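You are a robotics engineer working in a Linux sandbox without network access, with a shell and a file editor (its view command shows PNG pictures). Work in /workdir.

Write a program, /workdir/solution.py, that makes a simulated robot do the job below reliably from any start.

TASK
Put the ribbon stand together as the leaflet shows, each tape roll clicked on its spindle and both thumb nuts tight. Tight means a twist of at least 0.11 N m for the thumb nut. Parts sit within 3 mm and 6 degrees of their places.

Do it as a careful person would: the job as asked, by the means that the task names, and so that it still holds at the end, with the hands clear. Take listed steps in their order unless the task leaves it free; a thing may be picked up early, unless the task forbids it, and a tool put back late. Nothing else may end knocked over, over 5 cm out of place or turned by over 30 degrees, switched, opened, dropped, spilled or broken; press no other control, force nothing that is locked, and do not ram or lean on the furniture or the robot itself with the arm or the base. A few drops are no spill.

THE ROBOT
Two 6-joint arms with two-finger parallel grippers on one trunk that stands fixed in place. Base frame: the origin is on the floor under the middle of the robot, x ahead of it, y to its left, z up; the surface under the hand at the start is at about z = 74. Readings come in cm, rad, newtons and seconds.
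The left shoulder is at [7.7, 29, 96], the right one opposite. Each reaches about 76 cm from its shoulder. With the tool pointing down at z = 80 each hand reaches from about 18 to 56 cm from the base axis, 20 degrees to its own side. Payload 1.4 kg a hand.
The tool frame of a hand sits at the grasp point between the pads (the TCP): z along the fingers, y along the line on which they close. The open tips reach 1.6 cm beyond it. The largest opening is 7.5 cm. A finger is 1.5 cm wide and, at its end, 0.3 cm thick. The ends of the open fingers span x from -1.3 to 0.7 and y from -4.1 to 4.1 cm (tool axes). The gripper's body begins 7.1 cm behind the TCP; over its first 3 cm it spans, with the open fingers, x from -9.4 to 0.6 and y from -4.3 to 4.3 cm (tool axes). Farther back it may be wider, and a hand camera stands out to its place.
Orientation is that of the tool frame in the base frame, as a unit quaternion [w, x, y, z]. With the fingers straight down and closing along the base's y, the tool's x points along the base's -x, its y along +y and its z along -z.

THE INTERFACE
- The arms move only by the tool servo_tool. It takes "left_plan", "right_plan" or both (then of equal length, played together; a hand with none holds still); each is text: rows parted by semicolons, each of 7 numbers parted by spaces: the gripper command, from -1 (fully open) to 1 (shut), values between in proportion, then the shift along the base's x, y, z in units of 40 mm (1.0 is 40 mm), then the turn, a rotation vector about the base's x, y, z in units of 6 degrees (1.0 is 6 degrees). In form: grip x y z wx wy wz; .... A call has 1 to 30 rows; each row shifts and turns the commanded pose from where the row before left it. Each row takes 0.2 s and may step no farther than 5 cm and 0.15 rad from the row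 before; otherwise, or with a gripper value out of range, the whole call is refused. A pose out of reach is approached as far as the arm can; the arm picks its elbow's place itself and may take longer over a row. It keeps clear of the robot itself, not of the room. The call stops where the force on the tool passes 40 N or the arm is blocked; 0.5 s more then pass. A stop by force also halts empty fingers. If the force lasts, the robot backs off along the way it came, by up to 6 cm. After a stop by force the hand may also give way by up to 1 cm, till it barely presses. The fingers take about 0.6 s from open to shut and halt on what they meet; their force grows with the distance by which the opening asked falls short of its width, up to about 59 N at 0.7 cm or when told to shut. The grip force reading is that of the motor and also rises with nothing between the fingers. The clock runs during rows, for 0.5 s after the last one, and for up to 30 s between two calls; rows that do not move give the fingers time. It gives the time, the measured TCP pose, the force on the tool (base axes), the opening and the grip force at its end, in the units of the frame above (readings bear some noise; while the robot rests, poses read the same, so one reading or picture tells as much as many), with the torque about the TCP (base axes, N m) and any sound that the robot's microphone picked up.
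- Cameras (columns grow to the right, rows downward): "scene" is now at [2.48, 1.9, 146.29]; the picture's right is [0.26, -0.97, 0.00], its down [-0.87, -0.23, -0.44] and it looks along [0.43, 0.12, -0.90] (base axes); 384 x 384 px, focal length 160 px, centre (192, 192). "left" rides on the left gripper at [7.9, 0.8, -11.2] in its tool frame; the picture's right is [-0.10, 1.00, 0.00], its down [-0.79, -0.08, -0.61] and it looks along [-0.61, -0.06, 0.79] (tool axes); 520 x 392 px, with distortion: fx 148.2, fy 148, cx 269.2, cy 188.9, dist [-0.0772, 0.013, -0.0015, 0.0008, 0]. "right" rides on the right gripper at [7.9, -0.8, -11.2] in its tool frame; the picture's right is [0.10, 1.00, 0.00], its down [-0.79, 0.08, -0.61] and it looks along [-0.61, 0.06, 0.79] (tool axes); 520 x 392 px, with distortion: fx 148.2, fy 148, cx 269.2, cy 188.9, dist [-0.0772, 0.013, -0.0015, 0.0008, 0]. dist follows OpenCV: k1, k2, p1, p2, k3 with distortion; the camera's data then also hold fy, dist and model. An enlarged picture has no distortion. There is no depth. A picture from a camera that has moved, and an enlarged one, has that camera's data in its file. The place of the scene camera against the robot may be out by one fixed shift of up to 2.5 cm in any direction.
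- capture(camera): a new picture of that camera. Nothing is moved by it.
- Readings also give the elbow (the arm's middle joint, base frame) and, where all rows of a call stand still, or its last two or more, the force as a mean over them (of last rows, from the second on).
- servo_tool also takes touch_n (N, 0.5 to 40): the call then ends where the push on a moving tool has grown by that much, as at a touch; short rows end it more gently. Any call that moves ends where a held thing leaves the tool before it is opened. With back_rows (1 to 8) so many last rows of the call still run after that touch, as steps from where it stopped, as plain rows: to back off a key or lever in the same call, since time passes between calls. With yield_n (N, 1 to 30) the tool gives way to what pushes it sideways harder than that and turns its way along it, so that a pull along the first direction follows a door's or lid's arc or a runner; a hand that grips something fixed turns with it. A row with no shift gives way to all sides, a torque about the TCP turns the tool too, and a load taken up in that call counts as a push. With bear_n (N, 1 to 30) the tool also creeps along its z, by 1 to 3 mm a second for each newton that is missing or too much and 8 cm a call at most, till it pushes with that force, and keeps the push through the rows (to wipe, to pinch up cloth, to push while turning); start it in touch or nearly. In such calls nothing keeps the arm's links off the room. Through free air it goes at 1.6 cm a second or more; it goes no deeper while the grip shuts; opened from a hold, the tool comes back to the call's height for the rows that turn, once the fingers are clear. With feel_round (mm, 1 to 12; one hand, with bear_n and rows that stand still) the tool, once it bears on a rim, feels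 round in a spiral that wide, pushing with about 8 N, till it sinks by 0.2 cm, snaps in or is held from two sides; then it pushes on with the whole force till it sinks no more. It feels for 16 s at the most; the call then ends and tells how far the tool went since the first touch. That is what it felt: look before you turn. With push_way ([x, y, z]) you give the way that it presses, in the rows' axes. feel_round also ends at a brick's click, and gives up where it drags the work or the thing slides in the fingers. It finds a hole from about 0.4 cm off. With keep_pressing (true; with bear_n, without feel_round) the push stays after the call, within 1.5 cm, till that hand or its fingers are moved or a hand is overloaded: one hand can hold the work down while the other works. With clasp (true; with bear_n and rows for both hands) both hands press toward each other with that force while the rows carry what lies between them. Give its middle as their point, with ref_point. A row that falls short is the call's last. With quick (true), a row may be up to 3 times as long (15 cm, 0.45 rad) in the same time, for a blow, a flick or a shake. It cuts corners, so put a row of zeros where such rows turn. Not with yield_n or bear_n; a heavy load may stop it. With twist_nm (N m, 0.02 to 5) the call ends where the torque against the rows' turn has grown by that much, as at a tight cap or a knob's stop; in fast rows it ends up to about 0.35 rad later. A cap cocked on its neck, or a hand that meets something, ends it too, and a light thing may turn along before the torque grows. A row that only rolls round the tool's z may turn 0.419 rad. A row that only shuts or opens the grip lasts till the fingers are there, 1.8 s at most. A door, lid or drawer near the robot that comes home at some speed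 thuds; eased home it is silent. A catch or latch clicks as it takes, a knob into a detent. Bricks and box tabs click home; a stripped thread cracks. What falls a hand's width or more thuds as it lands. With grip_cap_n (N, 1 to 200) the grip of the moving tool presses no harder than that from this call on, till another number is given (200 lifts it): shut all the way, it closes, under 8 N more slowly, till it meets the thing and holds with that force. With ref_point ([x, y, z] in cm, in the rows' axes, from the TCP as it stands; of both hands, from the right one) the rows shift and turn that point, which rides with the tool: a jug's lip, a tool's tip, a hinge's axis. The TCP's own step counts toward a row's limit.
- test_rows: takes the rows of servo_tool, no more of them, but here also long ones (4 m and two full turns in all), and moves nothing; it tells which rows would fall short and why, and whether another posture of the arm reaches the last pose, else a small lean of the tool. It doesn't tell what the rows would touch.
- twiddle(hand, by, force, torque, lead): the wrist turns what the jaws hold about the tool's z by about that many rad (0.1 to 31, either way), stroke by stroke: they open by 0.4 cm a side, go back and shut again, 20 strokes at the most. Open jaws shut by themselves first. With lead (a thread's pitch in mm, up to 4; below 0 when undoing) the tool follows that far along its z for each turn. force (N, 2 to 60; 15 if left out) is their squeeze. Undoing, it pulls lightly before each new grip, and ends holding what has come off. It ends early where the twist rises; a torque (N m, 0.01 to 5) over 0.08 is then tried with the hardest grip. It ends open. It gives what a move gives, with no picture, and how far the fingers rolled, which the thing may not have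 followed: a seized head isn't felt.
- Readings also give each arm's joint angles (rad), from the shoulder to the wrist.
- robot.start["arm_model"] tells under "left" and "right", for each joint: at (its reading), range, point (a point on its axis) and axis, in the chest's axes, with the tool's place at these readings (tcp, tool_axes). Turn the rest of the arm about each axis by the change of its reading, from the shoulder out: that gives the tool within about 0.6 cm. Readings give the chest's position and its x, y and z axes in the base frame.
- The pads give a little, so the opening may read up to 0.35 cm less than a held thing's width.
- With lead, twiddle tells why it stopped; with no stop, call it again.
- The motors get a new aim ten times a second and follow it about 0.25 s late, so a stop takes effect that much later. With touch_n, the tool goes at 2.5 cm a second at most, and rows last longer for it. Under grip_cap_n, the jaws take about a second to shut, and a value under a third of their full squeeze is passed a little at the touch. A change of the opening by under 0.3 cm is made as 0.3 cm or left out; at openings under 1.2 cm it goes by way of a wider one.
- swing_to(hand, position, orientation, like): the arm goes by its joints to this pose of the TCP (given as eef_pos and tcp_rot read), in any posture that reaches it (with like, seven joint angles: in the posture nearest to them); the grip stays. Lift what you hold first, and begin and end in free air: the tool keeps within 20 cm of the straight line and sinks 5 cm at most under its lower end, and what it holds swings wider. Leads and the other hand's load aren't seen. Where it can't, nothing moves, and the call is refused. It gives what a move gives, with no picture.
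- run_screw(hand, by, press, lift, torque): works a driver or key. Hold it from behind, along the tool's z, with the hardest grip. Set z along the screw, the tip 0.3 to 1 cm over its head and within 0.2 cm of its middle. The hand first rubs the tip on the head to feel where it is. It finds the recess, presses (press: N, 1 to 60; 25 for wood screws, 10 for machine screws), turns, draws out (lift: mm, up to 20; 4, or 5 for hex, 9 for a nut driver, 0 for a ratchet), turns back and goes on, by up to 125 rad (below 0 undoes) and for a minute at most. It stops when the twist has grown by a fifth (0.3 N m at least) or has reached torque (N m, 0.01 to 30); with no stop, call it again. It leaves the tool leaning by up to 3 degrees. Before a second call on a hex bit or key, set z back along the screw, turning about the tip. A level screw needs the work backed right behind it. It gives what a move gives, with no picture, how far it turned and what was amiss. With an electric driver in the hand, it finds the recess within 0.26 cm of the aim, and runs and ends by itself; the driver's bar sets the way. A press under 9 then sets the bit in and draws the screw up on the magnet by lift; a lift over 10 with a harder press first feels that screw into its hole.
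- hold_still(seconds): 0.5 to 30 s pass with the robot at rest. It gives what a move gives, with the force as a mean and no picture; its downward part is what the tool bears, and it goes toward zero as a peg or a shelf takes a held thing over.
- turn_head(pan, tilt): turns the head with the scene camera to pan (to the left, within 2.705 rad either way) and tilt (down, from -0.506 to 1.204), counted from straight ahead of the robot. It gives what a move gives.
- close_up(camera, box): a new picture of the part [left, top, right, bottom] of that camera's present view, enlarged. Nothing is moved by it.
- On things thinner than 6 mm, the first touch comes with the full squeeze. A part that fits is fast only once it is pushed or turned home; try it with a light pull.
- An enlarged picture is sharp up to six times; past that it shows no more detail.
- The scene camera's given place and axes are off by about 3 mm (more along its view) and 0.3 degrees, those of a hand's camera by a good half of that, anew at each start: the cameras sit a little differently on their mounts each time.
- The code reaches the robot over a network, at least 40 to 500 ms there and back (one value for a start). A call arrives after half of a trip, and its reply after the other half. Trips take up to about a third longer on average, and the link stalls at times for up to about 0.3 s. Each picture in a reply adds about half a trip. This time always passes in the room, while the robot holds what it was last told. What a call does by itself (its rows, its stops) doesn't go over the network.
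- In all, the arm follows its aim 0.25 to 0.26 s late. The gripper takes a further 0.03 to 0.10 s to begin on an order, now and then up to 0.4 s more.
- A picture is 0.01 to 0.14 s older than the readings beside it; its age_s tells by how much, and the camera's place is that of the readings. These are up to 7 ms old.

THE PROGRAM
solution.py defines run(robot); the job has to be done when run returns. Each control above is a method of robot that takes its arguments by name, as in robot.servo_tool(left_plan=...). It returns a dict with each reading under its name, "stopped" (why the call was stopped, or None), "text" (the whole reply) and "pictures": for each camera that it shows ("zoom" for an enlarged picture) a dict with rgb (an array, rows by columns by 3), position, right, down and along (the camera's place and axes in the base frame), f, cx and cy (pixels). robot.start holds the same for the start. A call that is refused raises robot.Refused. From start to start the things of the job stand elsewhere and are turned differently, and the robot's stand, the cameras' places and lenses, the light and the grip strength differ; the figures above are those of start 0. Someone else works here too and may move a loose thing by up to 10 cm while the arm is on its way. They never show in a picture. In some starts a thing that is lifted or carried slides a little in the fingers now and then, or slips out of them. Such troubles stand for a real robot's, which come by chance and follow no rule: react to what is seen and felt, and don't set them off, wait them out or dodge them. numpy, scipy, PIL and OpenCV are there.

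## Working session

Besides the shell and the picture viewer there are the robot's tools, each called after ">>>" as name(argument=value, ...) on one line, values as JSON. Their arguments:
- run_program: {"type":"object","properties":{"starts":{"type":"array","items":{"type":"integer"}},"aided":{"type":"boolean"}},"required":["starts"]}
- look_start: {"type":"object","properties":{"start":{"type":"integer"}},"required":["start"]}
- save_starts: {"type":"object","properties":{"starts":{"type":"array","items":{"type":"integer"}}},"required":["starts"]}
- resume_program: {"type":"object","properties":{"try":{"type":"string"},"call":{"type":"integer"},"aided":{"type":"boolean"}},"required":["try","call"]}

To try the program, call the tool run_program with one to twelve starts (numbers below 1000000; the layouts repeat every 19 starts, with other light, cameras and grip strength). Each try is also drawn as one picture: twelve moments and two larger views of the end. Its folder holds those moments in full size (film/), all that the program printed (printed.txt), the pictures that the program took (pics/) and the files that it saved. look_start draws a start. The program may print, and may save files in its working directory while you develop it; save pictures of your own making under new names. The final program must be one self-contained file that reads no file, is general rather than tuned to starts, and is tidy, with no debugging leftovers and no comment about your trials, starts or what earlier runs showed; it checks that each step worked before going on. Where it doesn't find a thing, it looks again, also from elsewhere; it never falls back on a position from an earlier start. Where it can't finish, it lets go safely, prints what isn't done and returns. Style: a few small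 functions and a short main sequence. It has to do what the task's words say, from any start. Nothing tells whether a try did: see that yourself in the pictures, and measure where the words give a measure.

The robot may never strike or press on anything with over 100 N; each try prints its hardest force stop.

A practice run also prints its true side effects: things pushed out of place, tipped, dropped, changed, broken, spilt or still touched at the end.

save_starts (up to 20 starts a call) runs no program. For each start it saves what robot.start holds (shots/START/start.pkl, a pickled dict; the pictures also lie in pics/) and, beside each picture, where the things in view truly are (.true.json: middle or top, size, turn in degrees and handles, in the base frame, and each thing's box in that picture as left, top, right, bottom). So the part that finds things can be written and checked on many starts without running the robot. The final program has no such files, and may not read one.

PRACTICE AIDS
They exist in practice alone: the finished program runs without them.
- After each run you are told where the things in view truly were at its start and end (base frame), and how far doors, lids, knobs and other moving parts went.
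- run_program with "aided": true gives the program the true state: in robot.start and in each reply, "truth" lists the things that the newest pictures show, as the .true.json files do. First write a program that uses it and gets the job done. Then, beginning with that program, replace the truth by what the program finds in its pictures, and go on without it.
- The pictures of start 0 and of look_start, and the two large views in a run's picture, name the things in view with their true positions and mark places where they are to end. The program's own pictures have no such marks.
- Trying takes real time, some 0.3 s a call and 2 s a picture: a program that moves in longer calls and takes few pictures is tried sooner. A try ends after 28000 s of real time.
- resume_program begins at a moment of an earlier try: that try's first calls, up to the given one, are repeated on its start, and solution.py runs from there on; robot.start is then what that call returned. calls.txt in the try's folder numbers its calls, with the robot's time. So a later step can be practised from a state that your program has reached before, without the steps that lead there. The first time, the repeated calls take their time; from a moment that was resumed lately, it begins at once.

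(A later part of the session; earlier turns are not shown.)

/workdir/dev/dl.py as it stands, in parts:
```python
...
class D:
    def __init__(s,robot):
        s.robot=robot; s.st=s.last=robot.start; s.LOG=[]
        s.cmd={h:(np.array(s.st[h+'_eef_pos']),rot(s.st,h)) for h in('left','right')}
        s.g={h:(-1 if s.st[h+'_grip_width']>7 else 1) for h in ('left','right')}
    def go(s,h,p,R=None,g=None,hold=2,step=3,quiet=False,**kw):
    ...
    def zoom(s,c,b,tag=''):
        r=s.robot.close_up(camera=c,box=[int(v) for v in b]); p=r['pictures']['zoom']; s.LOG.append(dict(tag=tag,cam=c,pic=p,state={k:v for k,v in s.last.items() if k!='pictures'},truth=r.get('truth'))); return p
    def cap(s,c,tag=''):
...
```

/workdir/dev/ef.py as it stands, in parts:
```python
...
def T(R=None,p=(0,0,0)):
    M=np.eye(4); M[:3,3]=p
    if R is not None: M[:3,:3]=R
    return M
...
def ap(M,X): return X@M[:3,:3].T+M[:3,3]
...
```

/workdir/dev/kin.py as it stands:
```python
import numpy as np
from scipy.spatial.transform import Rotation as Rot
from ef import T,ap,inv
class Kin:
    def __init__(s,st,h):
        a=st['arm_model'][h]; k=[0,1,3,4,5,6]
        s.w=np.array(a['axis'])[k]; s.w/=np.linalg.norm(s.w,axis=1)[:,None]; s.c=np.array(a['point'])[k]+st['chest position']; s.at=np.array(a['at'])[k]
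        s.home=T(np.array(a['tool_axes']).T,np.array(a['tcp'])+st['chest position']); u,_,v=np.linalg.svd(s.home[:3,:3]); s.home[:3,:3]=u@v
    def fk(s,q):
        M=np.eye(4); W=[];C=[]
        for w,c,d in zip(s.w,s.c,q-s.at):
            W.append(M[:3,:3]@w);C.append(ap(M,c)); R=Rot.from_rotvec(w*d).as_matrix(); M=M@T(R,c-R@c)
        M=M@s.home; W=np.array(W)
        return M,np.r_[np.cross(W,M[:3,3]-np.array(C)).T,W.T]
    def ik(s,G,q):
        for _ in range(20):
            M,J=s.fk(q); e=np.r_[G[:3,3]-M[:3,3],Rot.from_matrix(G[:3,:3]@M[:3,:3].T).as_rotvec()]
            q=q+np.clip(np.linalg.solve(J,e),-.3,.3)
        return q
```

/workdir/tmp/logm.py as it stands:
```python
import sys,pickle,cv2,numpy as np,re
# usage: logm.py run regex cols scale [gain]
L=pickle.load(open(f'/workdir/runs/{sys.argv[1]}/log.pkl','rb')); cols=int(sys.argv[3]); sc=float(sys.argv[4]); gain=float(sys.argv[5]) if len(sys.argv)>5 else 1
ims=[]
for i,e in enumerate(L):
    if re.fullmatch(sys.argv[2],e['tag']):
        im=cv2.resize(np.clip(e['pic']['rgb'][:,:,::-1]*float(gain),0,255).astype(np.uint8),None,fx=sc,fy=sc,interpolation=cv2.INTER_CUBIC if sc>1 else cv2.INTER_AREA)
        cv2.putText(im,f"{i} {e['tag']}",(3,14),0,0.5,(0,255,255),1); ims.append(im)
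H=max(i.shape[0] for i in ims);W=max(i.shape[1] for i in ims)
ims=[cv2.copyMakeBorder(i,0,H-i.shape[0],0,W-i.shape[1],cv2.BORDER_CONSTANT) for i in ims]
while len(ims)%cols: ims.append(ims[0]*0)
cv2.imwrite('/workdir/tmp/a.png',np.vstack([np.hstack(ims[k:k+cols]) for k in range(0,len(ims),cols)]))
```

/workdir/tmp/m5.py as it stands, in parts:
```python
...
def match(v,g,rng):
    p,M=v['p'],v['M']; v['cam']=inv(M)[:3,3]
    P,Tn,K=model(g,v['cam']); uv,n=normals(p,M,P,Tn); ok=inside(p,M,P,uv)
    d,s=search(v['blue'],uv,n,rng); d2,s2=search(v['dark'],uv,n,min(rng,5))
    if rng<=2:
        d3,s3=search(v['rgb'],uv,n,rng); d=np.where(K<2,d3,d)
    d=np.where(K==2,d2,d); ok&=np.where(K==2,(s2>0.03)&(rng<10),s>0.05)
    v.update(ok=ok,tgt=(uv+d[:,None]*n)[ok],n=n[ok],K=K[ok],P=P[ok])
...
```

View /workdir/tmp/a.png

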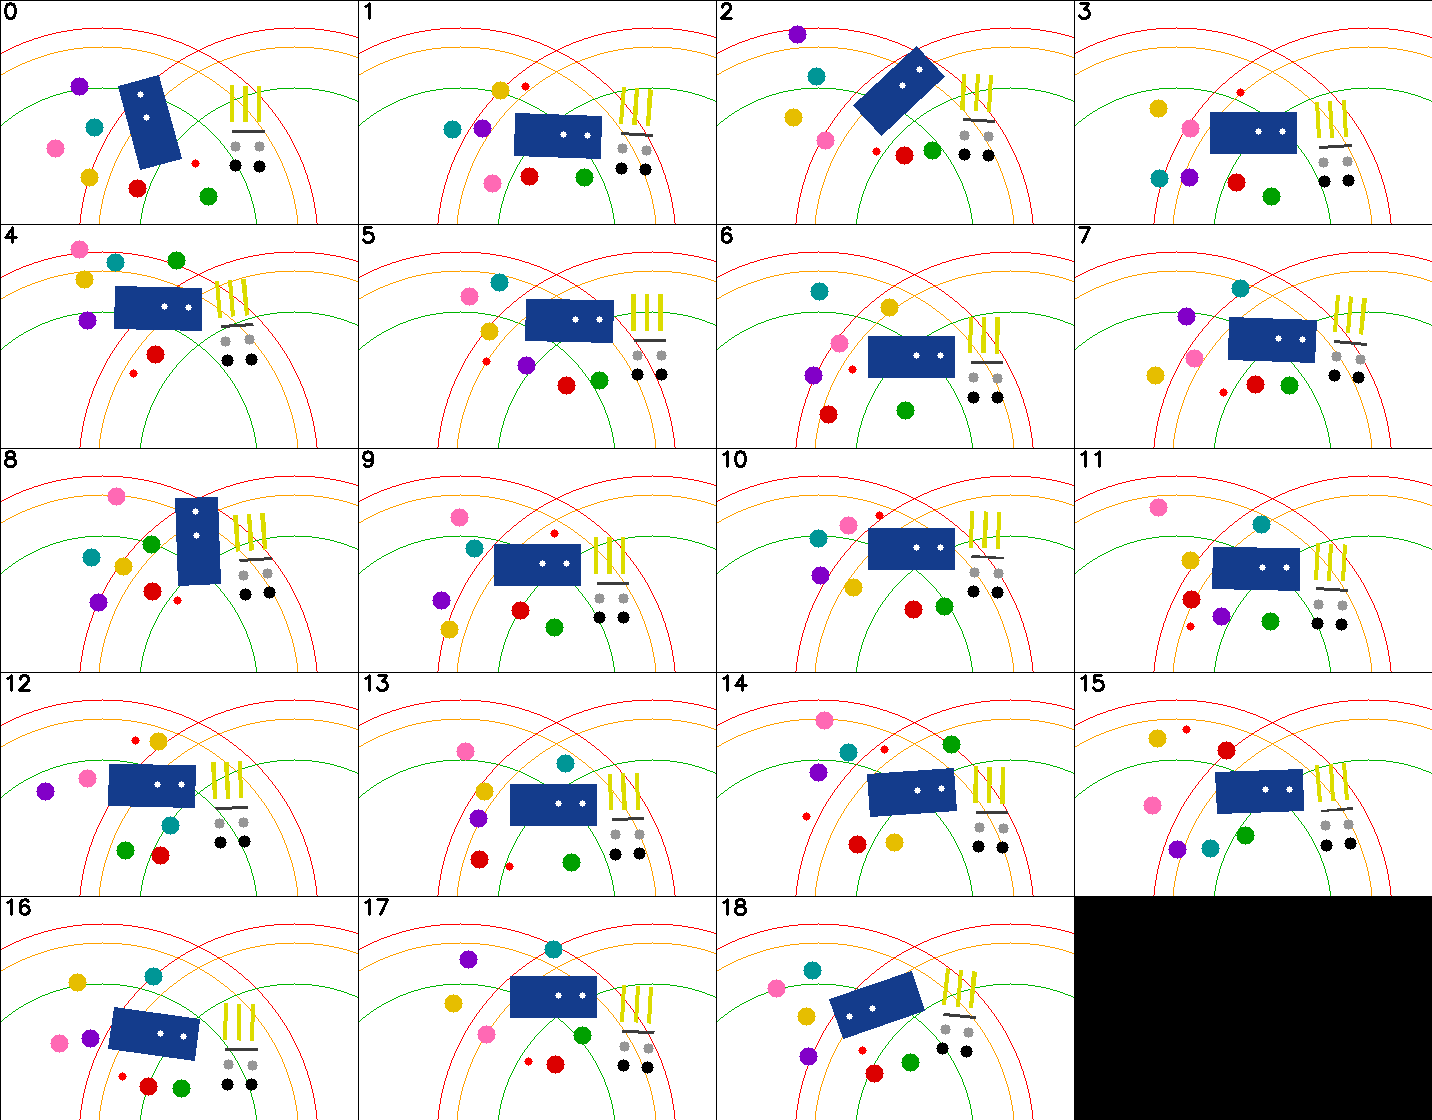

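```bash
cd /workdir; cat tmp/m6.py; python3 - <<'E'
import pickle,numpy as np,sys
sys.path.insert(0,'dev')
from kin import *
np.set_printoptions(precision=3,suppress=True,linewidth=150)
for k in (6,4):
  st=pickle.load(open(f'shots/{k}/start.pkl','rb'))
  print(st['chest position'],st['chest axes'])
  for h in ('right','left'):
    K=Kin(st,h)
    q=np.zeros(6); M=np.eye(4)
    if k==6 and h=='right': print(st['arm_model'][h]['range'])
    for w,c,d in zip(K.w,K.c,q-K.at):
        if h=='right' and k==6: print(M[:3,:3]@w,ap(M,c))
        R=Rot.from_rotvec(w*d).as_matrix(); M=M@T(R,c-R@c)
    print(h,K.c[0],K.w[0],K.fk(q)[0][:3].ravel())
E
```

```text
import sys; sys.path.insert(0,'/workdir/dev')
from ef import *; from dl import *
from scipy.optimize import least_squares
V=pickle.load(open('/workdir/tmp/m5.pkl','rb'))
def axes(h,st,am):
    a=am[h]; M=T(None,[0,0,96]); out=[]
    for i,q in enumerate(st[h+'_joint angles']):
        if i==2: continue
        w=np.array(a['axis'][i]); w/=np.linalg.norm(w); c=np.array(a['point'][i]); out.append((M[:3,:3]@w,ap(M,c)))
        R=Rot.from_rotvec(w*(q-a['at'][i])).as_matrix(); M=M@T(R,c-R@c)
    return out,ap(M,np.array(a['tcp']))
np.set_printoptions(linewidth=200,suppress=True,precision=2)
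for run in ('006_start6','006_start1'):
  am=pickle.load(open(f'/workdir/shots/{run[9:]}/start.pkl','rb'))['arm_model']
  for h in ('left','right'):
    vs=[v for v in V if v['run']==run and v['h']==h]
    for v in vs:
        v['ax'],t=axes(h,v['e']['state'],am); v['tcp']=np.array(v['e']['state'][h+'_eef_pos']); v['fk']=t-v['tcp']
        v['C']=camT(v['e']['pic'])
        com=v['ax'][5][1]*.6+v['tcp']*.4
        v['tau']=[sum(m*np.cross(x-c,[0,0,-1])@w for m,x,j in ((1.0,com,5),(0.8,v['ax'][3][1],2),(0.8,v['ax'][2][1],1)) if j>=i)/30 for i,(w,c) in enumerate(v['ax'])]
    def err(x,v,sag):
        E=np.eye(4)
        for i,(w,c) in enumerate(v['ax']):
            R=Rot.from_rotvec(w*np.radians(x[i]+sag*x[15+i]*v['tau'][i]*(1 if i<3 else 10))).as_matrix(); E=E@T(R,c-R@c)
        Ct=E@v['C']@tw(np.r_[x[6:9],np.radians(x[9:12])])
        Bt=v['B']@tw(np.r_[x[12:14],0,0,0,np.radians(x[14])])
        D=Bt@inv(v['M'])@inv(Ct)
        return np.r_[ap(D,v['tcp'])-v['tcp'],np.degrees(Rot.from_matrix(D[:3,:3]).as_rotvec())]
    for sag in (0,1):
        f=lambda x:np.r_[np.concatenate([err(x,v,sag)/[.1,.1,.1,.3,.3,.3] for v in vs]),x[:6]/3,x[6:9]/.2,x[9:12]/.2,x[12:14]/.05,x[14]/.3,x[15:]/2]
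        r=least_squares(f,np.zeros(21),loss='soft_l1'); e=np.array([err(r.x,v,sag) for v in vs])
        print(run,h,'q',r.x[:6],'cam',r.x[6:12],'sag',r.x[15:],'\n   rms',e.std(0),'med',np.median(abs(e),0),'fk',np.std([v['fk'] for v in vs],0))
    if h=='right' and run=='006_start6': print(e)
[0.01, 0.0, 96.0] [[1.0, 0.0, 0.0], [0.0, 1.0, 0.0], [0.0, 0.0, 1.0]]
[[-2.58309, 3.01942], [-1.53589, 2.05949], [0.0, 0.0], [0.03491, 3.05433], [-1.53589, 1.53589], [0.03491, 3.10669], [-2.05949, 2.05949]]
[0. 0. 1.] [  6.01 -30.    91.91]
[-0.  1.  0.] [  8.007 -30.001  96.   ]
[-0.  1.  0.] [  8.006 -30.    122.397]
[-0.  1. -0.] [  1.999 -29.995 146.901]
[1. 0. 0.] [ -1.95  -29.998 154.298]
[-0.  1. -0.] [  2.007 -26.465 154.305]
right [  6.01 -30.    91.91] [0. 0. 1.] [  1.      0.     -0.      6.405   0.     -0.      1.    -13.368   0.     -1.     -0.    154.304]
left [ 6.01 30.   91.91] [ 0.  0. -1.] [  1.      0.     -0.      6.392  -0.     -0.     -1.     13.371  -0.      1.     -0.    154.308]
[-0.0, -0.01, 96.01] [[1.0, 0.0004, 0.0], [-0.0004, 1.0, 0.0], [0.0, 0.0, 1.0]]
right [  6.   -30.01  91.92] [0. 0. 1.] [  1.     -0.      0.      6.4    -0.      0.      1.    -13.387  -0.     -1.      0.    154.319]
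left [ 6.   29.99 91.92] [ 0.  0. -1.] [  1.     -0.      0.      6.384   0.      0.     -1.     13.359   0.      1.      0.    154.307]
```

```bash
cd /workdir; cat > dev/ak.py <<'E'
"""analytic kinematics (dev)"""
import numpy as np
from scipy.spatial.transform import Rotation
inv=np.linalg.inv
def turn(axis, angle):
    angle=np.asarray(angle,float); M=np.zeros(angle.shape+(4,4))+np.eye(4); i,j=(axis+1)%3,(axis+2)%3
    M[...,i,i]=M[...,j,j]=np.cos(angle); M[...,j,i]=np.sin(angle); M[...,i,j]=-np.sin(angle); return M
def shift(x=0,y=0,z=0):
    M=np.eye(4); M[:3,3]=x,y,z; return M
LINKS=(((6,-30,96),2),((2,0,0),1),((0,0,26.4),1),((-6,0,24.5),1),((0,0,7.4),0),((0,0,0),1))
TOOL=shift(4.4,16.63,0)@turn(0,-np.pi/2)
LIM=np.array([[-2.58,-1.53,.035,-1.535,.035,-2.06],[3.0,2.06,3.05,1.535,3.1,2.06]])
def mirror(h,M):
    S=np.diag([1,-1 if h=='left' else 1,1,1.]); return S@M@S
def fk(h,q):
    q=np.asarray(q); M=np.eye(4)
    for k,(p,a) in enumerate(LINKS): M=M@shift(*p)@turn(a,q[...,k])
    return mirror(h,M@TOOL)
def ik(h,M):
    M=shift(-6,30,-96)@mirror(h,M)@inv(TOOL)
    q1=np.arctan2(M[...,1,3],M[...,0,3]); M=turn(2,-q1)@M
    q5=np.arccos(np.clip(M[...,1,1],-1,1)); ph=np.arctan2(M[...,0,1],M[...,2,1])%(2*np.pi)
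    q6=np.arctan2(M[...,1,0],-M[...,1,2])
    r=M[...,0,3]-2-7.4*np.sin(ph); z=M[...,2,3]-7.4*np.cos(ph); b=np.hypot(6,24.5)
    with np.errstate(invalid='ignore'): e=np.arccos((r*r+z*z-26.4**2-b*b)/(2*26.4*b))
    q2=np.arctan2(r,z)-np.arctan2(b*np.sin(e),26.4+b*np.cos(e)); q3=e+np.arctan2(6,24.5)
    return np.stack([q1,q2,q3,ph-q2-q3,q5,q6],-1)
def pose(r,h):
    M=shift(*r[h+'_eef_pos']); M[:3,:3]=Rotation.from_quat(np.roll(r[h+'_tcp_rot'],-1)).as_matrix(); return M
def joints(r,h): return np.delete(r[h+'_joint angles'],2)
def row(g,A,B): return ' '.join(f'{v:.5f}' for v in [g,*((B-A)[:3,3]/4),*(Rotation.from_matrix(B[:3,:3]@A[:3,:3].T).as_rotvec(degrees=True)/6)])
def down(p,yaw=0,pitch=0,roll=0): return shift(*p)@turn(2,np.radians(yaw))@turn(1,np.radians(180-pitch))@turn(0,np.radians(-roll))
E
python3 - <<'E'
import sys,pickle; sys.path.insert(0,'/workdir/dev')
from ak import *
np.set_printoptions(precision=4,suppress=True,linewidth=150)
L=pickle.load(open('/workdir/runs/006_start6/log.pkl','rb'))
for h in('left','right'):
    e=np.array([ik(h,pose(x['state'],h))-joints(x['state'],h) for x in L]); print(e.mean(0),e.std(0))
    e=np.array([(inv(fk(h,joints(x['state'],h)))@pose(x['state'],h))[:3,3] for x in L]); print(e.mean(0),e.std(0))
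E
cat > solution.py <<'E'
import sys; sys.path.insert(0,'/workdir/dev')
from ak import *
import pickle
def run(robot):
    h='right'; r=robot.start; C=pose(r,h); out=[]
    def go(qs,hold=0):
        nonlocal C
        rows=[]
        for q in qs:
            B=fk(h,q); rows.append(row(-1,C,B)); C=B
        return robot.servo_tool(right_plan=';'.join(rows+['-1 0 0 0 0 0 0']*hold))
    q0=ik(h,down([40,-3,92],20,5)); go(np.linspace(ik(h,C),q0,12)[1:],2)
    for j in range(6):
        s=(0.0015,0.0015,.002,.004,.004,.004)[j]
        for k in list(range(1,8))+list(range(6,-8,-1))+list(range(-6,1)):
            q=q0+np.eye(6)[j]*s*k; r=go([q]); out.append((j,q-q0,ik(h,pose(r,h))-q0,r['right_force']))
    pickle.dump(out,open('out.pkl','wb'))
E
```

```text
[ 0.0001  0.0004 -0.0002 -0.0001  0.0001 -0.0005] [0.0009 0.0009 0.0015 0.0013 0.0008 0.0006]
[-0.0103  0.0063  0.005 ] [0.0244 0.0286 0.0245]
[-0.0005  0.0003 -0.0005  0.0002 -0.0005 -0.0001] [0.0011 0.0007 0.0012 0.0012 0.0012 0.0009]
[-0.0106 -0.0063 -0.0018] [0.0246 0.0195 0.0259]
```

>>> run_program(starts=[6], aided=true)

```text
start 6: the program ran to its end; ended at 148 s after 169 calls; force stops 0; side effects: none; picture: runs/012_start6/film.png
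truly, at the start (base frame, cm): ribbon stand base middle [40.5, 1.0, 78.3], turned -90.0 degrees; stand cheek middle [47.3, -17.5, 77.7], turned -91.0 degrees; stand cheek middle [47.3, -21.7, 77.7], turned -91.0 degrees; stand cheek middle [47.2, -25.9, 77.7], turned -91.0 degrees; tear bar middle [38.7, -22.6, 76.5], turned -91.0 degrees; tape spindle middle [33.9, -18.5, 77.0], turned -91.0 degrees; tape spindle middle [33.8, -26.0, 77.0], turned -91.0 degrees; pink ribbon spool middle [44.6, 23.5, 75.1], turned 146.0 degrees; gold ribbon spool middle [55.8, 7.8, 75.1], turned 173.0 degrees; purple ribbon spool middle [34.7, 31.4, 75.1], turned 113.0 degrees; teal ribbon spool middle [60.9, 29.7, 75.1], turned -2.0 degrees; spacer ring middle [27.9, -18.4, 77.0], turned -91.0 degrees; spacer ring middle [27.8, -25.9, 77.0], turned -91.0 degrees; red tape roll middle [22.4, 26.8, 74.9], turned -89.0 degrees; green tape roll middle [23.8, 2.8, 74.9], turned -83.0 degrees; thumb nut middle [36.5, 19.2, 74.9], turned 82.0 degrees
truly, at the end (base frame, cm): ribbon stand base middle [40.5, 1.0, 78.3], turned -90.0 degrees; stand cheek middle [47.3, -17.5, 77.7], turned -91.0 degrees; stand cheek middle [47.3, -21.7, 77.7], turned -91.0 degrees; stand cheek middle [47.2, -25.9, 77.7], turned -91.0 degrees; tear bar middle [38.7, -22.6, 76.5], turned -91.0 degrees; tape spindle middle [33.9, -18.5, 77.0], turned -91.0 degrees; tape spindle middle [33.8, -26.0, 77.0], turned -91.0 degrees; pink ribbon spool middle [44.6, 23.5, 75.1], turned 146.0 degrees; gold ribbon spool middle [55.8, 7.8, 75.1], turned 173.0 degrees; purple ribbon spool middle [34.7, 31.4, 75.1], turned 113.0 degrees; spacer ring middle [27.9, -18.4, 77.0], turned -91.0 degrees; spacer ring middle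 [27.8, -25.9, 77.0], turned -91.0 degrees; red tape roll middle [22.4, 26.8, 74.9], turned -89.0 degrees; green tape roll middle [23.8, 2.8, 74.9], turned -83.0 degrees; thumb nut middle [36.5, 19.2, 74.9], turned 82.0 degrees; thumb nut middle [55.7, 21.6, 74.9], turned -170.0 degrees
```

```bash
cd /workdir; python3 - <<'E'
import pickle,numpy as np
np.set_printoptions(precision=1,suppress=True,linewidth=220)
o=pickle.load(open('runs/012_start6/out.pkl','rb'))
for j in range(6):
    a=[x for x in o if x[0]==j]
    print(j,'cmd',np.array([x[1][j]*1e3 for x in a]));print('  got',np.array([x[2][j]*1e3 for x in a]), '\n  others end',a[-1][2]*1e3)
E
```

```text
0 cmd [  1.5   3.    4.5   6.    7.5   9.   10.5   9.    7.5   6.    4.5   3.    1.5   0.   -1.5  -3.   -4.5  -6.   -7.5  -9.  -10.5  -9.   -7.5  -6.   -4.5  -3.   -1.5   0. ]
  got [  2.7   2.6   3.4   3.6   3.9   6.1   8.    8.    8.    5.4   4.    2.8   2.5   1.3  -0.5  -2.2  -2.5  -2.5  -7.7  -8.7 -10.6 -10.4  -7.8  -7.8  -6.5  -6.   -4.8  -4.9] 
  others end [-4.9  2.9 -0.3  1.4 -0.9  2.4]
1 cmd [  1.5   3.    4.5   6.    7.5   9.   10.5   9.    7.5   6.    4.5   3.    1.5   0.   -1.5  -3.   -4.5  -6.   -7.5  -9.  -10.5  -9.   -7.5  -6.   -4.5  -3.   -1.5   0. ]
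  got [ 1.8  1.4  0.8  0.4  1.3  1.3  2.3  2.6  1.8  2.5  2.9  4.8  4.9  3.6  3.2  3.2  1.4  1.3 -3.4 -1.4 -4.6 -5.6 -9.7 -8.6 -8.6 -7.7 -8.1 -7.2] 
  others end [-3.9 -7.2 18.2 -8.8 -0.1 -2.9]
2 cmd [  2.   4.   6.   8.  10.  12.  14.  12.  10.   8.   6.   4.   2.   0.  -2.  -4.  -6.  -8. -10. -12. -14. -12. -10.  -8.  -6.  -4.  -2.   0.]
  got [ 19.3  16.4  -1.8   8.8  12.3  11.4  13.2  13.2   9.2   1.8   2.6  -3.3  -6.2  -4.  -10.  -12.8 -11.8  -9.2 -15.7 -21.  -28.8 -27.1 -15.9 -13.8 -13.6  -0.4  -7.4  -3.1] 
  others end [ 0.1  0.7 -3.1 -0.8 -1.5  1.1]
3 cmd [  4.   8.  12.  16.  20.  24.  28.  24.  20.  16.  12.   8.   4.   0.  -4.  -8. -12. -16. -20. -24. -28. -24. -20. -16. -12.  -8.  -4.   0.]
  got [ -2.6   2.6  -0.6   7.3   7.7   9.4  25.2  31.1  29.1  23.5  20.   21.    3.    4.    9.8   6.5 -14.8  -9.1 -16.7 -16.  -28.  -32.8 -27.5 -24.  -13.4 -11.2 -10.9  -2.6] 
  others end [-0.7  4.4  1.3 -2.6  1.9  0.2]
4 cmd [  4.   8.  12.  16.  20.  24.  28.  24.  20.  16.  12.   8.   4.   0.  -4.  -8. -12. -16. -20. -24. -28. -24. -20. -16. -12.  -8.  -4.   0.]
  got [  1.9   5.6  12.6  13.5  13.5  20.6  20.6  20.6  20.7  19.8  17.2  12.7  10.   10.    1.8  -0.7  -8.7  -8.8  -9.6 -17.8 -17.8 -17.8 -17.9 -17.9 -14.3  -9.7  -8.9  -1.6] 
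  others end [ 0.7  0.9  5.3 -4.9 -1.6 -0.2]
5 cmd [  4.   8.  12.  16.  20.  24.  28.  24.  20.  16.  12.   8.   4.   0.  -4.  -8. -12. -16. -20. -24. -28. -24. -20. -16. -12.  -8.  -4.   0.]
  got [ -0.2   1.7   8.1   7.8  14.7  19.2  23.5  23.4  22.1  19.5  19.5  13.7  10.6   5.6   1.2  -3.1  -8.4 -14.2 -12.5 -17.4 -25.  -23.2 -23.2 -17.2 -17.2 -10.8  -7.   -1.3] 
  others end [-0.3  1.9 -3.8  0.6  1.9 -1.3]
```

```bash
cd /workdir; cat > solution.py <<'E'
import sys; sys.path.insert(0,'/workdir/dev')
from ak import *
import pickle
np.set_printoptions(precision=2,suppress=True,linewidth=150)
def run(robot):
    h='right'; r=robot.start; C=pose(r,h); f=open('out.txt','w')
    def go(Ms,hold=0):
        nonlocal C
        rows=[]
        for B in Ms: rows.append(row(-1,C,B)); C=B
        return robot.servo_tool(right_plan=';'.join(rows+['-1 0 0 0 0 0 0']*hold))
    G=down([40,-3,92],20,5); q0=ik(h,G)
    def show(t,r): print(t,r['t'],(C-G)[:3,3],(pose(r,h)-C)[:3,3],(ik(h,pose(r,h))-ik(h,C))*1e3,file=f)
    show('go',go(fk(h,np.linspace(ik(h,C),q0,12)[1:])))
    for k in range(3): show('still',robot.hold_still(seconds=.5))
    for k in range(6): show('zero',go([],1))
    for k in range(2): show('zero5',go([],5))
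    for k in range(8):
        show('dz',go([shift(0,0,-.2)@C]))
        show('  still',robot.hold_still(seconds=.5))
    for k in range(8): show('dz+3',go([shift(0,0,-.2)@C],3))
E
```

```text
(no output)
```

>>> run_program(starts=[6], aided=true)

```text
start 6: the program ran to its end; ended at 42 s after 36 calls; force stops 0; side effects: none; picture: runs/013_start6/film.png
truly, at the start (base frame, cm): ribbon stand base middle [40.5, 1.0, 78.3], turned -90.0 degrees; stand cheek middle [47.3, -17.5, 77.7], turned -91.0 degrees; stand cheek middle [47.3, -21.7, 77.7], turned -91.0 degrees; stand cheek middle [47.2, -25.9, 77.7], turned -91.0 degrees; tear bar middle [38.7, -22.6, 76.5], turned -91.0 degrees; tape spindle middle [33.9, -18.5, 77.0], turned -91.0 degrees; tape spindle middle [33.8, -26.0, 77.0], turned -91.0 degrees; pink ribbon spool middle [44.6, 23.5, 75.1], turned 146.0 degrees; gold ribbon spool middle [55.8, 7.8, 75.1], turned 173.0 degrees; purple ribbon spool middle [34.7, 31.4, 75.1], turned 113.0 degrees; teal ribbon spool middle [60.9, 29.7, 75.1], turned -2.0 degrees; spacer ring middle [27.9, -18.4, 77.0], turned -91.0 degrees; spacer ring middle [27.8, -25.9, 77.0], turned -91.0 degrees; red tape roll middle [22.4, 26.8, 74.9], turned -89.0 degrees; green tape roll middle [23.8, 2.8, 74.9], turned -83.0 degrees; thumb nut middle [36.5, 19.2, 74.9], turned 82.0 degrees
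truly, at the end (base frame, cm): ribbon stand base middle [40.5, 1.0, 78.3], turned -90.0 degrees; stand cheek middle [47.3, -17.5, 77.7], turned -91.0 degrees; stand cheek middle [47.3, -21.7, 77.7], turned -91.0 degrees; stand cheek middle [47.2, -25.9, 77.7], turned -91.0 degrees; tear bar middle [38.7, -22.6, 76.5], turned -91.0 degrees; tape spindle middle [33.9, -18.5, 77.0], turned -91.0 degrees; tape spindle middle [33.8, -26.0, 77.0], turned -91.0 degrees; pink ribbon spool middle [44.6, 23.5, 75.1], turned 146.0 degrees; gold ribbon spool middle [55.8, 7.8, 75.1], turned 173.0 degrees; purple ribbon spool middle [34.7, 31.4, 75.1], turned 113.0 degrees; spacer ring middle [27.9, -18.4, 77.0], turned -91.0 degrees; spacer ring middle [27.8, -25.9, 77.0], turned -91.0 degrees; red tape roll middle [22.4, 26.8, 74.9], turned -89.0 degrees; green tape roll middle [23.8, 2.8, 74.9], turned -83.0 degrees; thumb nut middle [36.5, 19.2, 74.9], turned 82.0 degrees; thumb nut middle [55.7, 21.6, 74.9], turned -170.0 degrees
```

```bash
cd /workdir; cat runs/013_start6/out.txt
```

```text
go 2.8 [-0. -0. -0.] [-0.08 -0.05  0.17] [ -0.12 -11.37  12.49  -6.04  -0.63   0.84]
still 4.0 [-0. -0. -0.] [-0.08  0.09  0.18] [ 2.1  -4.09 -0.29  1.28 -1.44  1.15]
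still 5.1 [-0. -0. -0.] [-0.07  0.09  0.19] [ 1.97 -3.61 -1.51  2.02 -1.46  1.02]
still 6.3 [-0. -0. -0.] [-0.07  0.09  0.19] [ 1.97 -3.61 -1.51  2.02 -1.46  1.02]
zero 7.1 [-0. -0. -0.] [-0.07  0.09  0.19] [ 1.97 -3.61 -1.51  2.02 -1.46  1.02]
zero 8.0 [-0. -0. -0.] [-0.07  0.1   0.19] [ 2.14 -3.27 -2.1   2.27 -1.44  1.19]
zero 8.8 [-0. -0. -0.] [-0.07  0.1   0.19] [ 2.14 -3.27 -2.1   2.27 -1.44  1.19]
zero 9.7 [-0. -0. -0.] [-0.07  0.1   0.19] [ 2.14 -3.27 -2.1   2.27 -1.44  1.19]
zero 10.6 [-0. -0. -0.] [-0.07  0.1   0.19] [ 2.14 -3.27 -2.1   2.27 -1.44  1.19]
zero 11.4 [-0. -0. -0.] [-0.07  0.11  0.19] [ 2.31 -2.93 -2.69  2.53 -1.43  1.36]
zero5 13.1 [-0. -0. -0.] [-0.07  0.11  0.19] [ 2.31 -2.93 -2.69  2.53 -1.43  1.36]
zero5 14.7 [-0. -0. -0.] [-0.07  0.11  0.19] [ 2.31 -2.93 -2.69  2.53 -1.43  1.36]
dz 15.6 [-0.  -0.  -0.2] [-0.01  0.13  0.34] [  2.2   -1.58 -11.16   7.86  -0.52   1.19]
  still 16.7 [-0.  -0.  -0.2] [-0.01  0.13  0.33] [  2.2   -1.62 -10.7    7.44  -0.52   1.19]
dz 17.6 [-0.  -0.  -0.4] [-0.02  0.08  0.3 ] [ 1.14 -1.59 -9.36  7.83 -1.53  0.19]
  still 18.7 [-0.  -0.  -0.4] [-0.02  0.08  0.28] [ 1.14 -1.65 -8.47  7.   -1.53  0.19]
dz 19.6 [-0.  -0.  -0.6] [-0.06  0.07  0.24] [ 1.16 -1.57 -6.84  7.06 -2.44  0.27]
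  still 20.7 [-0.  -0.  -0.6] [-0.06  0.06  0.24] [ 1.63 -0.68 -8.36  8.62 -0.63  0.68]
dz 21.6 [-0.  -0.  -0.8] [0.02 0.06 0.31] [  0.27  -0.76 -11.2    8.81  -1.6   -0.68]
  still 22.7 [-0.  -0.  -0.8] [0.02 0.06 0.31] [  0.27  -0.76 -11.2    8.81  -1.6   -0.68]
dz 23.6 [-0. -0. -1.] [-0.04  0.03  0.18] [ 0.71 -1.21 -5.06  5.84 -0.62  1.72]
  still 24.7 [-0. -0. -1.] [-0.04  0.03  0.18] [ 0.71 -1.21 -5.06  5.84 -0.62  1.72]
dz 25.6 [-0.  -0.  -1.2] [0.03 0.04 0.23] [-0.2  -1.32 -7.06  5.22 -1.64 -1.15]
  still 26.7 [-0.  -0.  -1.2] [0.02 0.04 0.23] [-0.07 -1.74 -6.32  4.91 -1.63 -1.02]
dz 27.6 [-0.  -0.  -1.4] [-0.02  0.02  0.22] [ 0.27 -0.81 -7.33  7.7  -0.65  1.29]
  still 28.7 [-0.  -0.  -1.4] [-0.02  0.01  0.22] [ 0.1  -1.14 -6.77  7.46 -0.67  1.12]
dz 29.6 [-0.  -0.  -1.6] [0.03 0.05 0.28] [-0.03 -1.17 -9.29  7.31 -1.63 -0.98]
  still 30.7 [-0.  -0.  -1.6] [0.02 0.05 0.28] [ 0.1  -1.59 -8.57  7.01 -1.62 -0.85]
dz+3 32.2 [-0.  -0.  -1.8] [0.   0.03 0.23] [ 0.18  0.16 -9.41  8.81 -0.66  1.2 ]
dz+3 33.6 [-0. -0. -2.] [0.07 0.06 0.3 ] [ -0.53   0.44 -12.88   9.28  -1.58   0.49]
dz+3 35.1 [-0.  -0.  -2.2] [0.05 0.08 0.29] [  0.87   1.42 -14.15  10.52   0.22  -0.15]
dz+3 36.5 [-0.  -0.  -2.4] [0.01 0.08 0.23] [ 1.24 -0.36 -8.69  6.86  0.35  2.2 ]
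dz+3 38.0 [-0.  -0.  -2.6] [0.04 0.07 0.27] [  0.99   3.73 -17.17  13.93   1.18   1.94]
dz+3 39.5 [-0.  -0.  -2.8] [-0.01  0.11  0.24] [  2.33   2.89 -14.54  12.17   1.29   3.28]
dz+3 40.9 [-0. -0. -3.] [0.   0.1  0.31] [  1.87  -0.5  -11.64   9.95   0.31   0.85]
dz+3 42.4 [-0.  -0.  -3.2] [-0.01  0.08  0.21] [ 1.32  0.85 -9.82  8.55 -0.65  0.37]
```

```bash
cd /workdir; python3 tmp/m6.py 2>&1 | grep -A1 '^006' | cut -c1-200
```

```text
006_start6 left q [ 0.4  -0.25  0.9  -1.7   0.32 -0.45] cam [ 0.07  0.11  0.11  0.3  -0.09 -0.09] sag [0. 0. 0. 0. 0. 0.] 
   rms [0.08 0.12 0.12 0.27 0.32 0.24] med [0.06 0.08 0.08 0.17 0.22 0.16] fk [0.02 0.03 0.03]
006_start6 left q [ 0.51 -1.88  1.82 -1.22  0.41 -0.33] cam [ 0.04 -0.1   0.38  0.43 -0.09 -0.08] sag [-0.    0.38 -0.63  0.28  0.3  -1.52] 
   rms [0.08 0.11 0.11 0.19 0.27 0.2 ] med [0.06 0.08 0.04 0.15 0.18 0.13] fk [0.02 0.03 0.03]
006_start6 right q [ 0.15  1.38 -0.84  1.54  2.23 -1.87] cam [-0.02  0.3   0.25  0.28  0.1   0.07] sag [0. 0. 0. 0. 0. 0.] 
   rms [0.16 0.21 0.34 0.59 0.63 0.18] med [0.07 0.1  0.09 0.2  0.16 0.13] fk [0.02 0.03 0.03]
006_start6 right q [ 0.13  1.61 -2.05  1.65  2.15 -1.87] cam [-0.03  0.25  0.28  0.27  0.05  0.04] sag [ 0.   -0.05  0.57  0.04 -0.03  0.51] 
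   rms [0.16 0.21 0.35 0.62 0.66 0.17] med [0.07 0.09 0.07 0.14 0.16 0.12] fk [0.02 0.03 0.03]
--
006_start1 left q [-0.56 -0.3   0.96 -2.09 -1.7  -0.22] cam [ 0.06  0.1   0.02  0.23 -0.03 -0.04] sag [0. 0. 0. 0. 0. 0.] 
   rms [0.09 0.11 0.11 0.26 0.32 0.22] med [0.05 0.09 0.04 0.11 0.17 0.15] fk [0.03 0.02 0.03]
006_start1 left q [-0.4  -2.08  1.97 -1.73 -1.63 -0.17] cam [ 0.03 -0.09  0.26  0.3  -0.05 -0.04] sag [-0.    0.41 -0.55  0.24  0.25 -1.32] 
   rms [0.09 0.11 0.09 0.24 0.3  0.18] med [0.05 0.08 0.05 0.16 0.14 0.14] fk [0.03 0.02 0.03]
006_start1 right q [-0.09 -0.66  0.74 -2.2  -0.99 -0.1 ] cam [-0.17  0.2   0.21  0.2   0.01  0.04] sag [0. 0. 0. 0. 0. 0.] 
   rms [0.8  1.68 0.32 5.04 1.09 1.43] med [0.03 0.07 0.08 0.15 0.11 0.09] fk [0.02 0.02 0.03]
006_start1 right q [ 0.48 -3.27  3.88 -2.26 -0.94  0.04] cam [-0.2  -0.04  0.26  0.07  0.01  0.05] sag [ 0.    0.6  -1.34  0.21  0.18  0.11] 
   rms [0.8  1.69 0.27 5.11 1.06 1.42] med [0.04 0.1  0.04 0.21 0.17 0.11] fk [0.02 0.02 0.03]
```

```bash
cd /workdir; cat > dev/pt.py <<'E'
"""physical tests with truth (dev)"""
from ak import *
import pickle
np.set_printoptions(precision=2,suppress=True,linewidth=170)
OFF={'left':np.radians([0.4,-0.25,0.9,-1.7,0.32,-0.45]),'right':np.radians([0.15,1.38,-0.84,1.54,2.23,-1.87])}
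class P:
    def __init__(s,robot):
        s.robot=robot; s.r=robot.start; s.f=open('out.txt','w'); s.g={h:(-1 if s.r[h+'_grip_width']>7 else 1) for h in OFF}; s.LOG=[]
    def log(s,*a): print(*a,file=s.f,flush=True)
    def q(s,h): return joints(s.r,h)
    def at(s,h): q=s.q(h); return fk(h,q+OFF[h])@inv(fk(h,q))@pose(s.r,h)
    def send(s,h,rows,**kw):
        s.r=s.robot.servo_tool(**{h+'_plan':';'.join(rows)},**kw)
        if s.r['stopped'] or kw or 'ound' in s.r['text']: s.log('   >>',s.short())
        return s.r
    def short(s):
        import re
        return {k:v for k,v in s.r.items() if k not in('text','pictures','truth') and not re.match('left|right|chest|head',k)}, [l for l in s.r['text'].split('\n') if not re.match(r'(left|right|chest|head|t:|truth)',l)]
    def go(s,h,G,n=None,hold=1,**kw):
        q0=s.q(h); q1=ik(h,G)-OFF[h]
        assert np.all((q1>LIM[0])&(q1<LIM[1])),(h,q1)
        A=pose(s.r,h); n=n or int(max(abs(q1-q0).max()/.07,np.linalg.norm((fk(h,q1)-A)[:3,3])/2.5))+1
        Ms=[A,*fk(h,np.linspace(q0,q1,n+1)[1:])]
        rows=[row(s.g[h],a,b) for a,b in zip(Ms,Ms[1:])]+[row(s.g[h],A,A)]*hold
        for k in range(0,len(rows),30): s.send(h,rows[k:k+30],**kw)
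    def by(s,h,d,n=1,w=(0,0,0),hold=0,**kw):
        E=(s.at(h)@inv(pose(s.r,h)))[:3,:3].T
        return s.send(h,[' '.join(f'{v:.5f}' for v in [s.g[h],*(E@d/4/n),*(E@w/6/n)])]*n+[f'{s.g[h]} 0 0 0 0 0 0']*hold,**kw)
    def fine(s,h,G,tol=.07):
        for _ in range(6):
            A=s.at(h); d=(G-A)[:3,3]; w=Rotation.from_matrix(G[:3,:3]@A[:3,:3].T).as_rotvec(degrees=True)
            if abs(d).max()<tol and abs(w).max()<.5: break
            s.by(h,d*.7,w=w*.7)
    def goto(s,h,G): s.go(h,G); s.fine(h,G)
    def lower(s,h,G,step=.5):
        for _ in range(40):
            A=s.at(h); d=(G-A)[:3,3]; w=Rotation.from_matrix(G[:3,:3]@A[:3,:3].T).as_rotvec(degrees=True)
            if d[2]>-.06: break
            s.by(h,np.r_[d[:2]*.7,max(d[2],-step)],w=w*.6)
    def grip(s,h,w,**kw):
        s.g[h]=1-2*w/7.5; s.by(h,np.zeros(3),**kw); s.log('grip',s.r[h+'_grip_width'],s.r[h+'_gripper_force'])
    def force(s,h):
        s.r=s.robot.hold_still(seconds=.5); return np.array(s.r.get(h+'_mean force',s.r[h+'_force']))
    def truth(s,cam,name,near=None,box=None):
        r=s.robot.capture(camera=cam); s.LOG.append(dict(tag=name,cam=cam,pic=r['pictures'][cam]))
        T=[t for t in r['truth'] if name in t['name']]
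        if near is not None: T.sort(key=lambda t:np.linalg.norm(np.subtract(t['centre'][:2],near[:2])))
        s.log('truth',name,[(t['centre'],t['yaw'],t['tilt']) for t in T[:1]]); return T[0] if T else None
    def zoom(s,cam,box,tag='z'):
        s.LOG.append(dict(tag=tag,cam=cam,pic=s.robot.close_up(camera=cam,box=box)['pictures']['zoom']))
    def save(s): pickle.dump(s.LOG,open('log.pkl','wb'))
E
cat > solution.py <<'E'
import sys; sys.path.insert(0,'/workdir/dev')
from pt import *
def run(robot):
    p=P(robot)
    try: test(p)
    finally: p.save()
def test(p):
    h='left'; p.go('right',down([22,-50,100]))
    # nut
    p.go(h,down([36.5,19.2,84],-20)); p.grip(h,5); p.go(h,down([36.5,19.2,78],-20)); G=down([36.5,19.2,76.1],-20); p.lower(h,G); p.grip(h,0)
    p.go(h,down([36.5,19.2,87],-20)); p.goto(h,down([41,-.8,85.3],-40))
    t=p.truth(h,'nut',[41,0]); p.log(p.at(h)[:3,3]); d=np.array(t['centre'])-p.at(h)[:3,3]
    p.zoom(h,[209,138,329,228],'nutheld')
    G=down(np.array([41,-.8,83.6])-d,-40); p.lower(h,G,.3); p.truth(h,'nut',[41,0])
    p.log('F',p.force(h)); p.by(h,np.array([0,0,-1.5]),n=10,touch_n=4); p.log('F',p.force(h)); p.truth(h,'nut',[41,0]); p.zoom(h,[209,138,329,228],'nuton')
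    for k in range(4):
        p.r=p.robot.twiddle(hand=h,by=20,force=20,torque=0.15,lead=1.0); p.log(p.short(),p.at(h)[:3,3],p.r['left_ft_torque']); p.truth(h,'nut',[41,0]); p.zoom(h,[209,138,329,228],'tw')
    p.g[h]=-1; p.by(h,np.array([0,0,6]),n=3); p.truth(h,'base')
    p.go(h,down([25,40,95]))
    # base lift by post 1 or 2
    h='right'
    p.go(h,down([41,-8.3,87],0)); p.grip(h,4); p.go(h,down([41,-8.3,82],0)); p.lower(h,down([41,-8.3,80],0)); p.grip(h,0); p.log('F',p.force(h))
    for k in range(5):
        p.by(h,np.array([0,0,.5]),n=2); p.log(p.at(h)[:3,3],'F',p.force(h)); p.truth(h,'base')
    p.by(h,np.array([-3,0,0]),w=np.array([0,0,30]),n=10); p.truth(h,'base'); p.by(h,np.array([-3,0,0]),n=10); p.truth(h,'base')
    p.by(h,np.array([0,0,-2.5]),n=5); p.grip(h,4); p.by(h,np.array([0,0,7]),n=3); p.truth(h,'base')
E
```

```text
(no output)
```

>>> run_program(starts=[6], aided=true)

```text
start 6: the program ran to its end; ended at 300 s after 73 calls; force stops 0; side effects: none; picture: runs/014_start6/film.png
truly, at the start (base frame, cm): ribbon stand base middle [40.5, 1.0, 78.3], turned -90.0 degrees; stand cheek middle [47.3, -17.5, 77.7], turned -91.0 degrees; stand cheek middle [47.3, -21.7, 77.7], turned -91.0 degrees; stand cheek middle [47.2, -25.9, 77.7], turned -91.0 degrees; tear bar middle [38.7, -22.6, 76.5], turned -91.0 degrees; tape spindle middle [33.9, -18.5, 77.0], turned -91.0 degrees; tape spindle middle [33.8, -26.0, 77.0], turned -91.0 degrees; pink ribbon spool middle [44.6, 23.5, 75.1], turned 146.0 degrees; gold ribbon spool middle [55.8, 7.8, 75.1], turned 173.0 degrees; purple ribbon spool middle [34.7, 31.4, 75.1], turned 113.0 degrees; teal ribbon spool middle [60.9, 29.7, 75.1], turned -2.0 degrees; spacer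 ring middle [27.9, -18.4, 77.0], turned -91.0 degrees; spacer ring middle [27.8, -25.9, 77.0], turned -91.0 degrees; red tape roll middle [22.4, 26.8, 74.9], turned -89.0 degrees; green tape roll middle [23.8, 2.8, 74.9], turned -83.0 degrees; thumb nut middle [36.5, 19.2, 74.9], turned 82.0 degrees
truly, at the end (base frame, cm): ribbon stand base middle [37.2, 0.4, 78.3], turned -104.0 degrees; stand cheek middle [47.3, -17.5, 77.7], turned -91.0 degrees; stand cheek middle [47.3, -21.7, 77.7], turned -91.0 degrees; stand cheek middle [47.2, -25.9, 77.7], turned -91.0 degrees; tear bar middle [38.7, -22.6, 76.5], turned -91.0 degrees; tape spindle middle [33.9, -18.5, 77.0], turned -91.0 degrees; tape spindle middle [33.8, -26.0, 77.0], turned -91.0 degrees; pink ribbon spool middle [44.6, 23.5, 75.1], turned 146.0 degrees; gold ribbon spool middle [55.8, 7.8, 75.1], turned 173.0 degrees; purple ribbon spool middle [34.7, 31.4, 75.1], turned 113.0 degrees; teal ribbon spool middle [60.9, 29.7, 75.1], turned -2.0 degrees; spacer ring middle [27.9, -18.4, 77.0], turned -91.0 degrees; spacer ring middle [27.8, -25.9, 77.0], turned -91.0 degrees; red tape roll middle [22.4, 26.8, 74.9], turned -89.0 degrees; green tape roll middle [23.8, 2.8, 74.9], turned -83.0 degrees; thumb nut middle [37.3, -1.5, 83.0], turned -54.0 degrees
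```

```bash
cd /workdir; cat runs/014_start6/out.txt; python3 tmp/logm.py 014_start6 'nutheld|nuton|tw' 3 .7
```

```text
grip 5.02 0.0
grip 2.85 51.3
truth nut [([41.1, -0.6, 84.1], 62.0, 0)]
[41.01 -0.75 85.34]
truth nut [([40.9, -0.9, 83.4], 62.0, 0)]
F [-1.86  1.59 -0.41]
   >> ({'stopped': "stopped in row 2 (left hand): the force on the tool changed by as much as was asked; the commanded pose now lies on the row's line, as far along as the tool got", 't': 28.8, 'stopped in row 2 (left hand)': "the force on the tool changed by as much as was asked; the commanded pose now lies on the row's line, as far along as the tool got"}, ["stopped in row 2 (left hand): the force on the tool changed by as much as was asked; the commanded pose now lies on the row's line, as far along as the tool got"])
F [ 2.87 -2.29  0.48]
truth nut [([40.9, -0.9, 83.4], 62.0, 0)]
({'stopped': 'the arm has no room for the strokes', 't': 65.3, 'fingers rolled': 1.798, 'strokes': 5}, ['fingers rolled: 1.798', 'strokes: 5', 'stopped: the arm has no room for the strokes']) [41.31 -0.91 84.5 ] [-0.2, -0.12, 0.06]
truth nut [([41.0, -0.8, 83.0], -37.0, 0)]
({'stopped': 'the arm has no room for the strokes', 't': 120.9, 'fingers rolled': 0.052, 'strokes': 3}, ['fingers rolled: 0.052', 'strokes: 3', 'stopped: the arm has no room for the strokes']) [40.98 -1.08 82.49] [-0.09, 0.01, -0.05]
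truth nut [([41.0, -0.8, 83.0], -37.0, 0)]
({'stopped': None, 't': 180.5, 'fingers rolled': 0.052, 'strokes': 3}, ['fingers rolled: 0.052', 'strokes: 3']) [40.97 -1.   80.61] [0.0, 0.0, 0.01]
truth nut [([41.0, -0.8, 83.0], -39.0, 0)]
({'stopped': None, 't': 257.2, 'fingers rolled': 0.052, 'strokes': 3}, ['fingers rolled: 0.052', 'strokes: 3']) [40.77 -0.77 80.35] [0.03, -0.02, 0.03]
truth nut [([41.0, -0.8, 83.0], -40.0, 0)]
truth base [([40.5, 1.0, 78.3], -90.0, 0)]
grip 3.99 0.0
grip 0.99 50.8
F [-0.17 -0.59  0.72]
[40.95 -8.51 79.99] F [ 0.19 -0.09 -0.92]
truth base [([40.5, 1.0, 78.3], -90.0, 0)]
[40.92 -8.54 80.06] F [-0.06 -0.25 -2.98]
truth base [([40.5, 1.0, 78.3], -90.0, 0)]
[40.9  -8.58 80.09] F [-2.02 -1.19 -5.26]
truth base [([40.5, 1.0, 78.3], -90.0, 0)]
[40.89 -8.56 80.11] F [-1.45 -1.04 -6.69]
truth base [([40.5, 1.0, 78.3], -90.0, 0)]
[40.91 -8.61 80.15] F [-1.82 -1.42 -8.94]
truth base [([40.5, 1.0, 78.3], -90.0, 0)]
truth base [([39.4, 0.8, 78.4], -95.0, 0)]
truth base [([37.3, 0.4, 78.5], -104.0, 1)]
grip 3.95 0.0
truth base [([37.2, 0.4, 78.3], -104.0, 0)]
```

View /workdir/tmp/a.png

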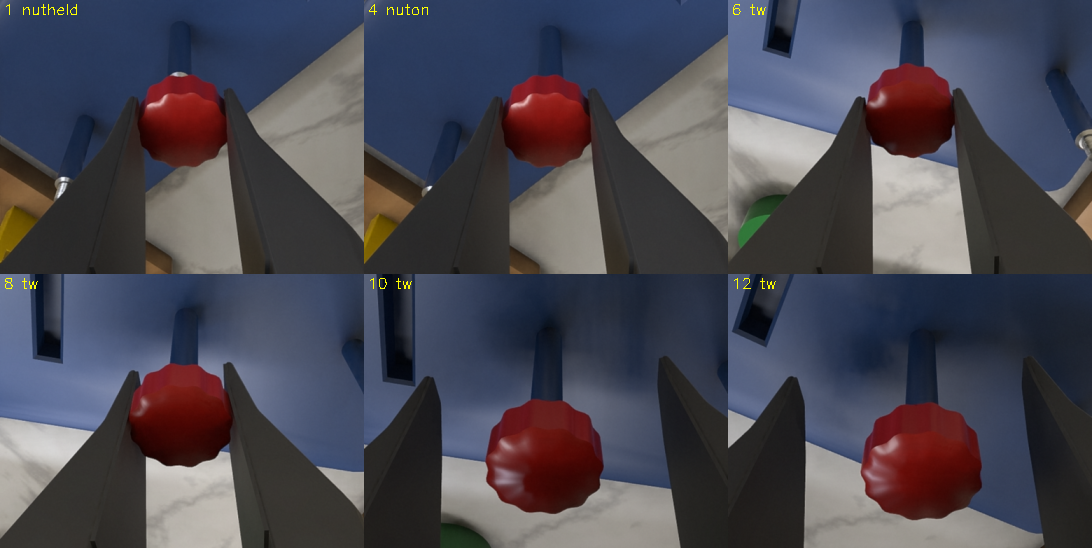

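```bash
cd /workdir; grep -n -i -B1 -A1 twiddle runs/014_start6/calls.txt | cut -c1-250
```

```text
25-25 30.3 s close_up
26:26 65.3 s twiddle
27-27 65.4 s capture
28-28 65.7 s close_up
29:29 120.9 s twiddle
30-30 121.0 s capture
31-31 121.2 s close_up
32:32 180.5 s twiddle
33-33 180.6 s capture
34-34 180.8 s close_up
35:35 257.2 s twiddle
36-36 257.4 s capture
```

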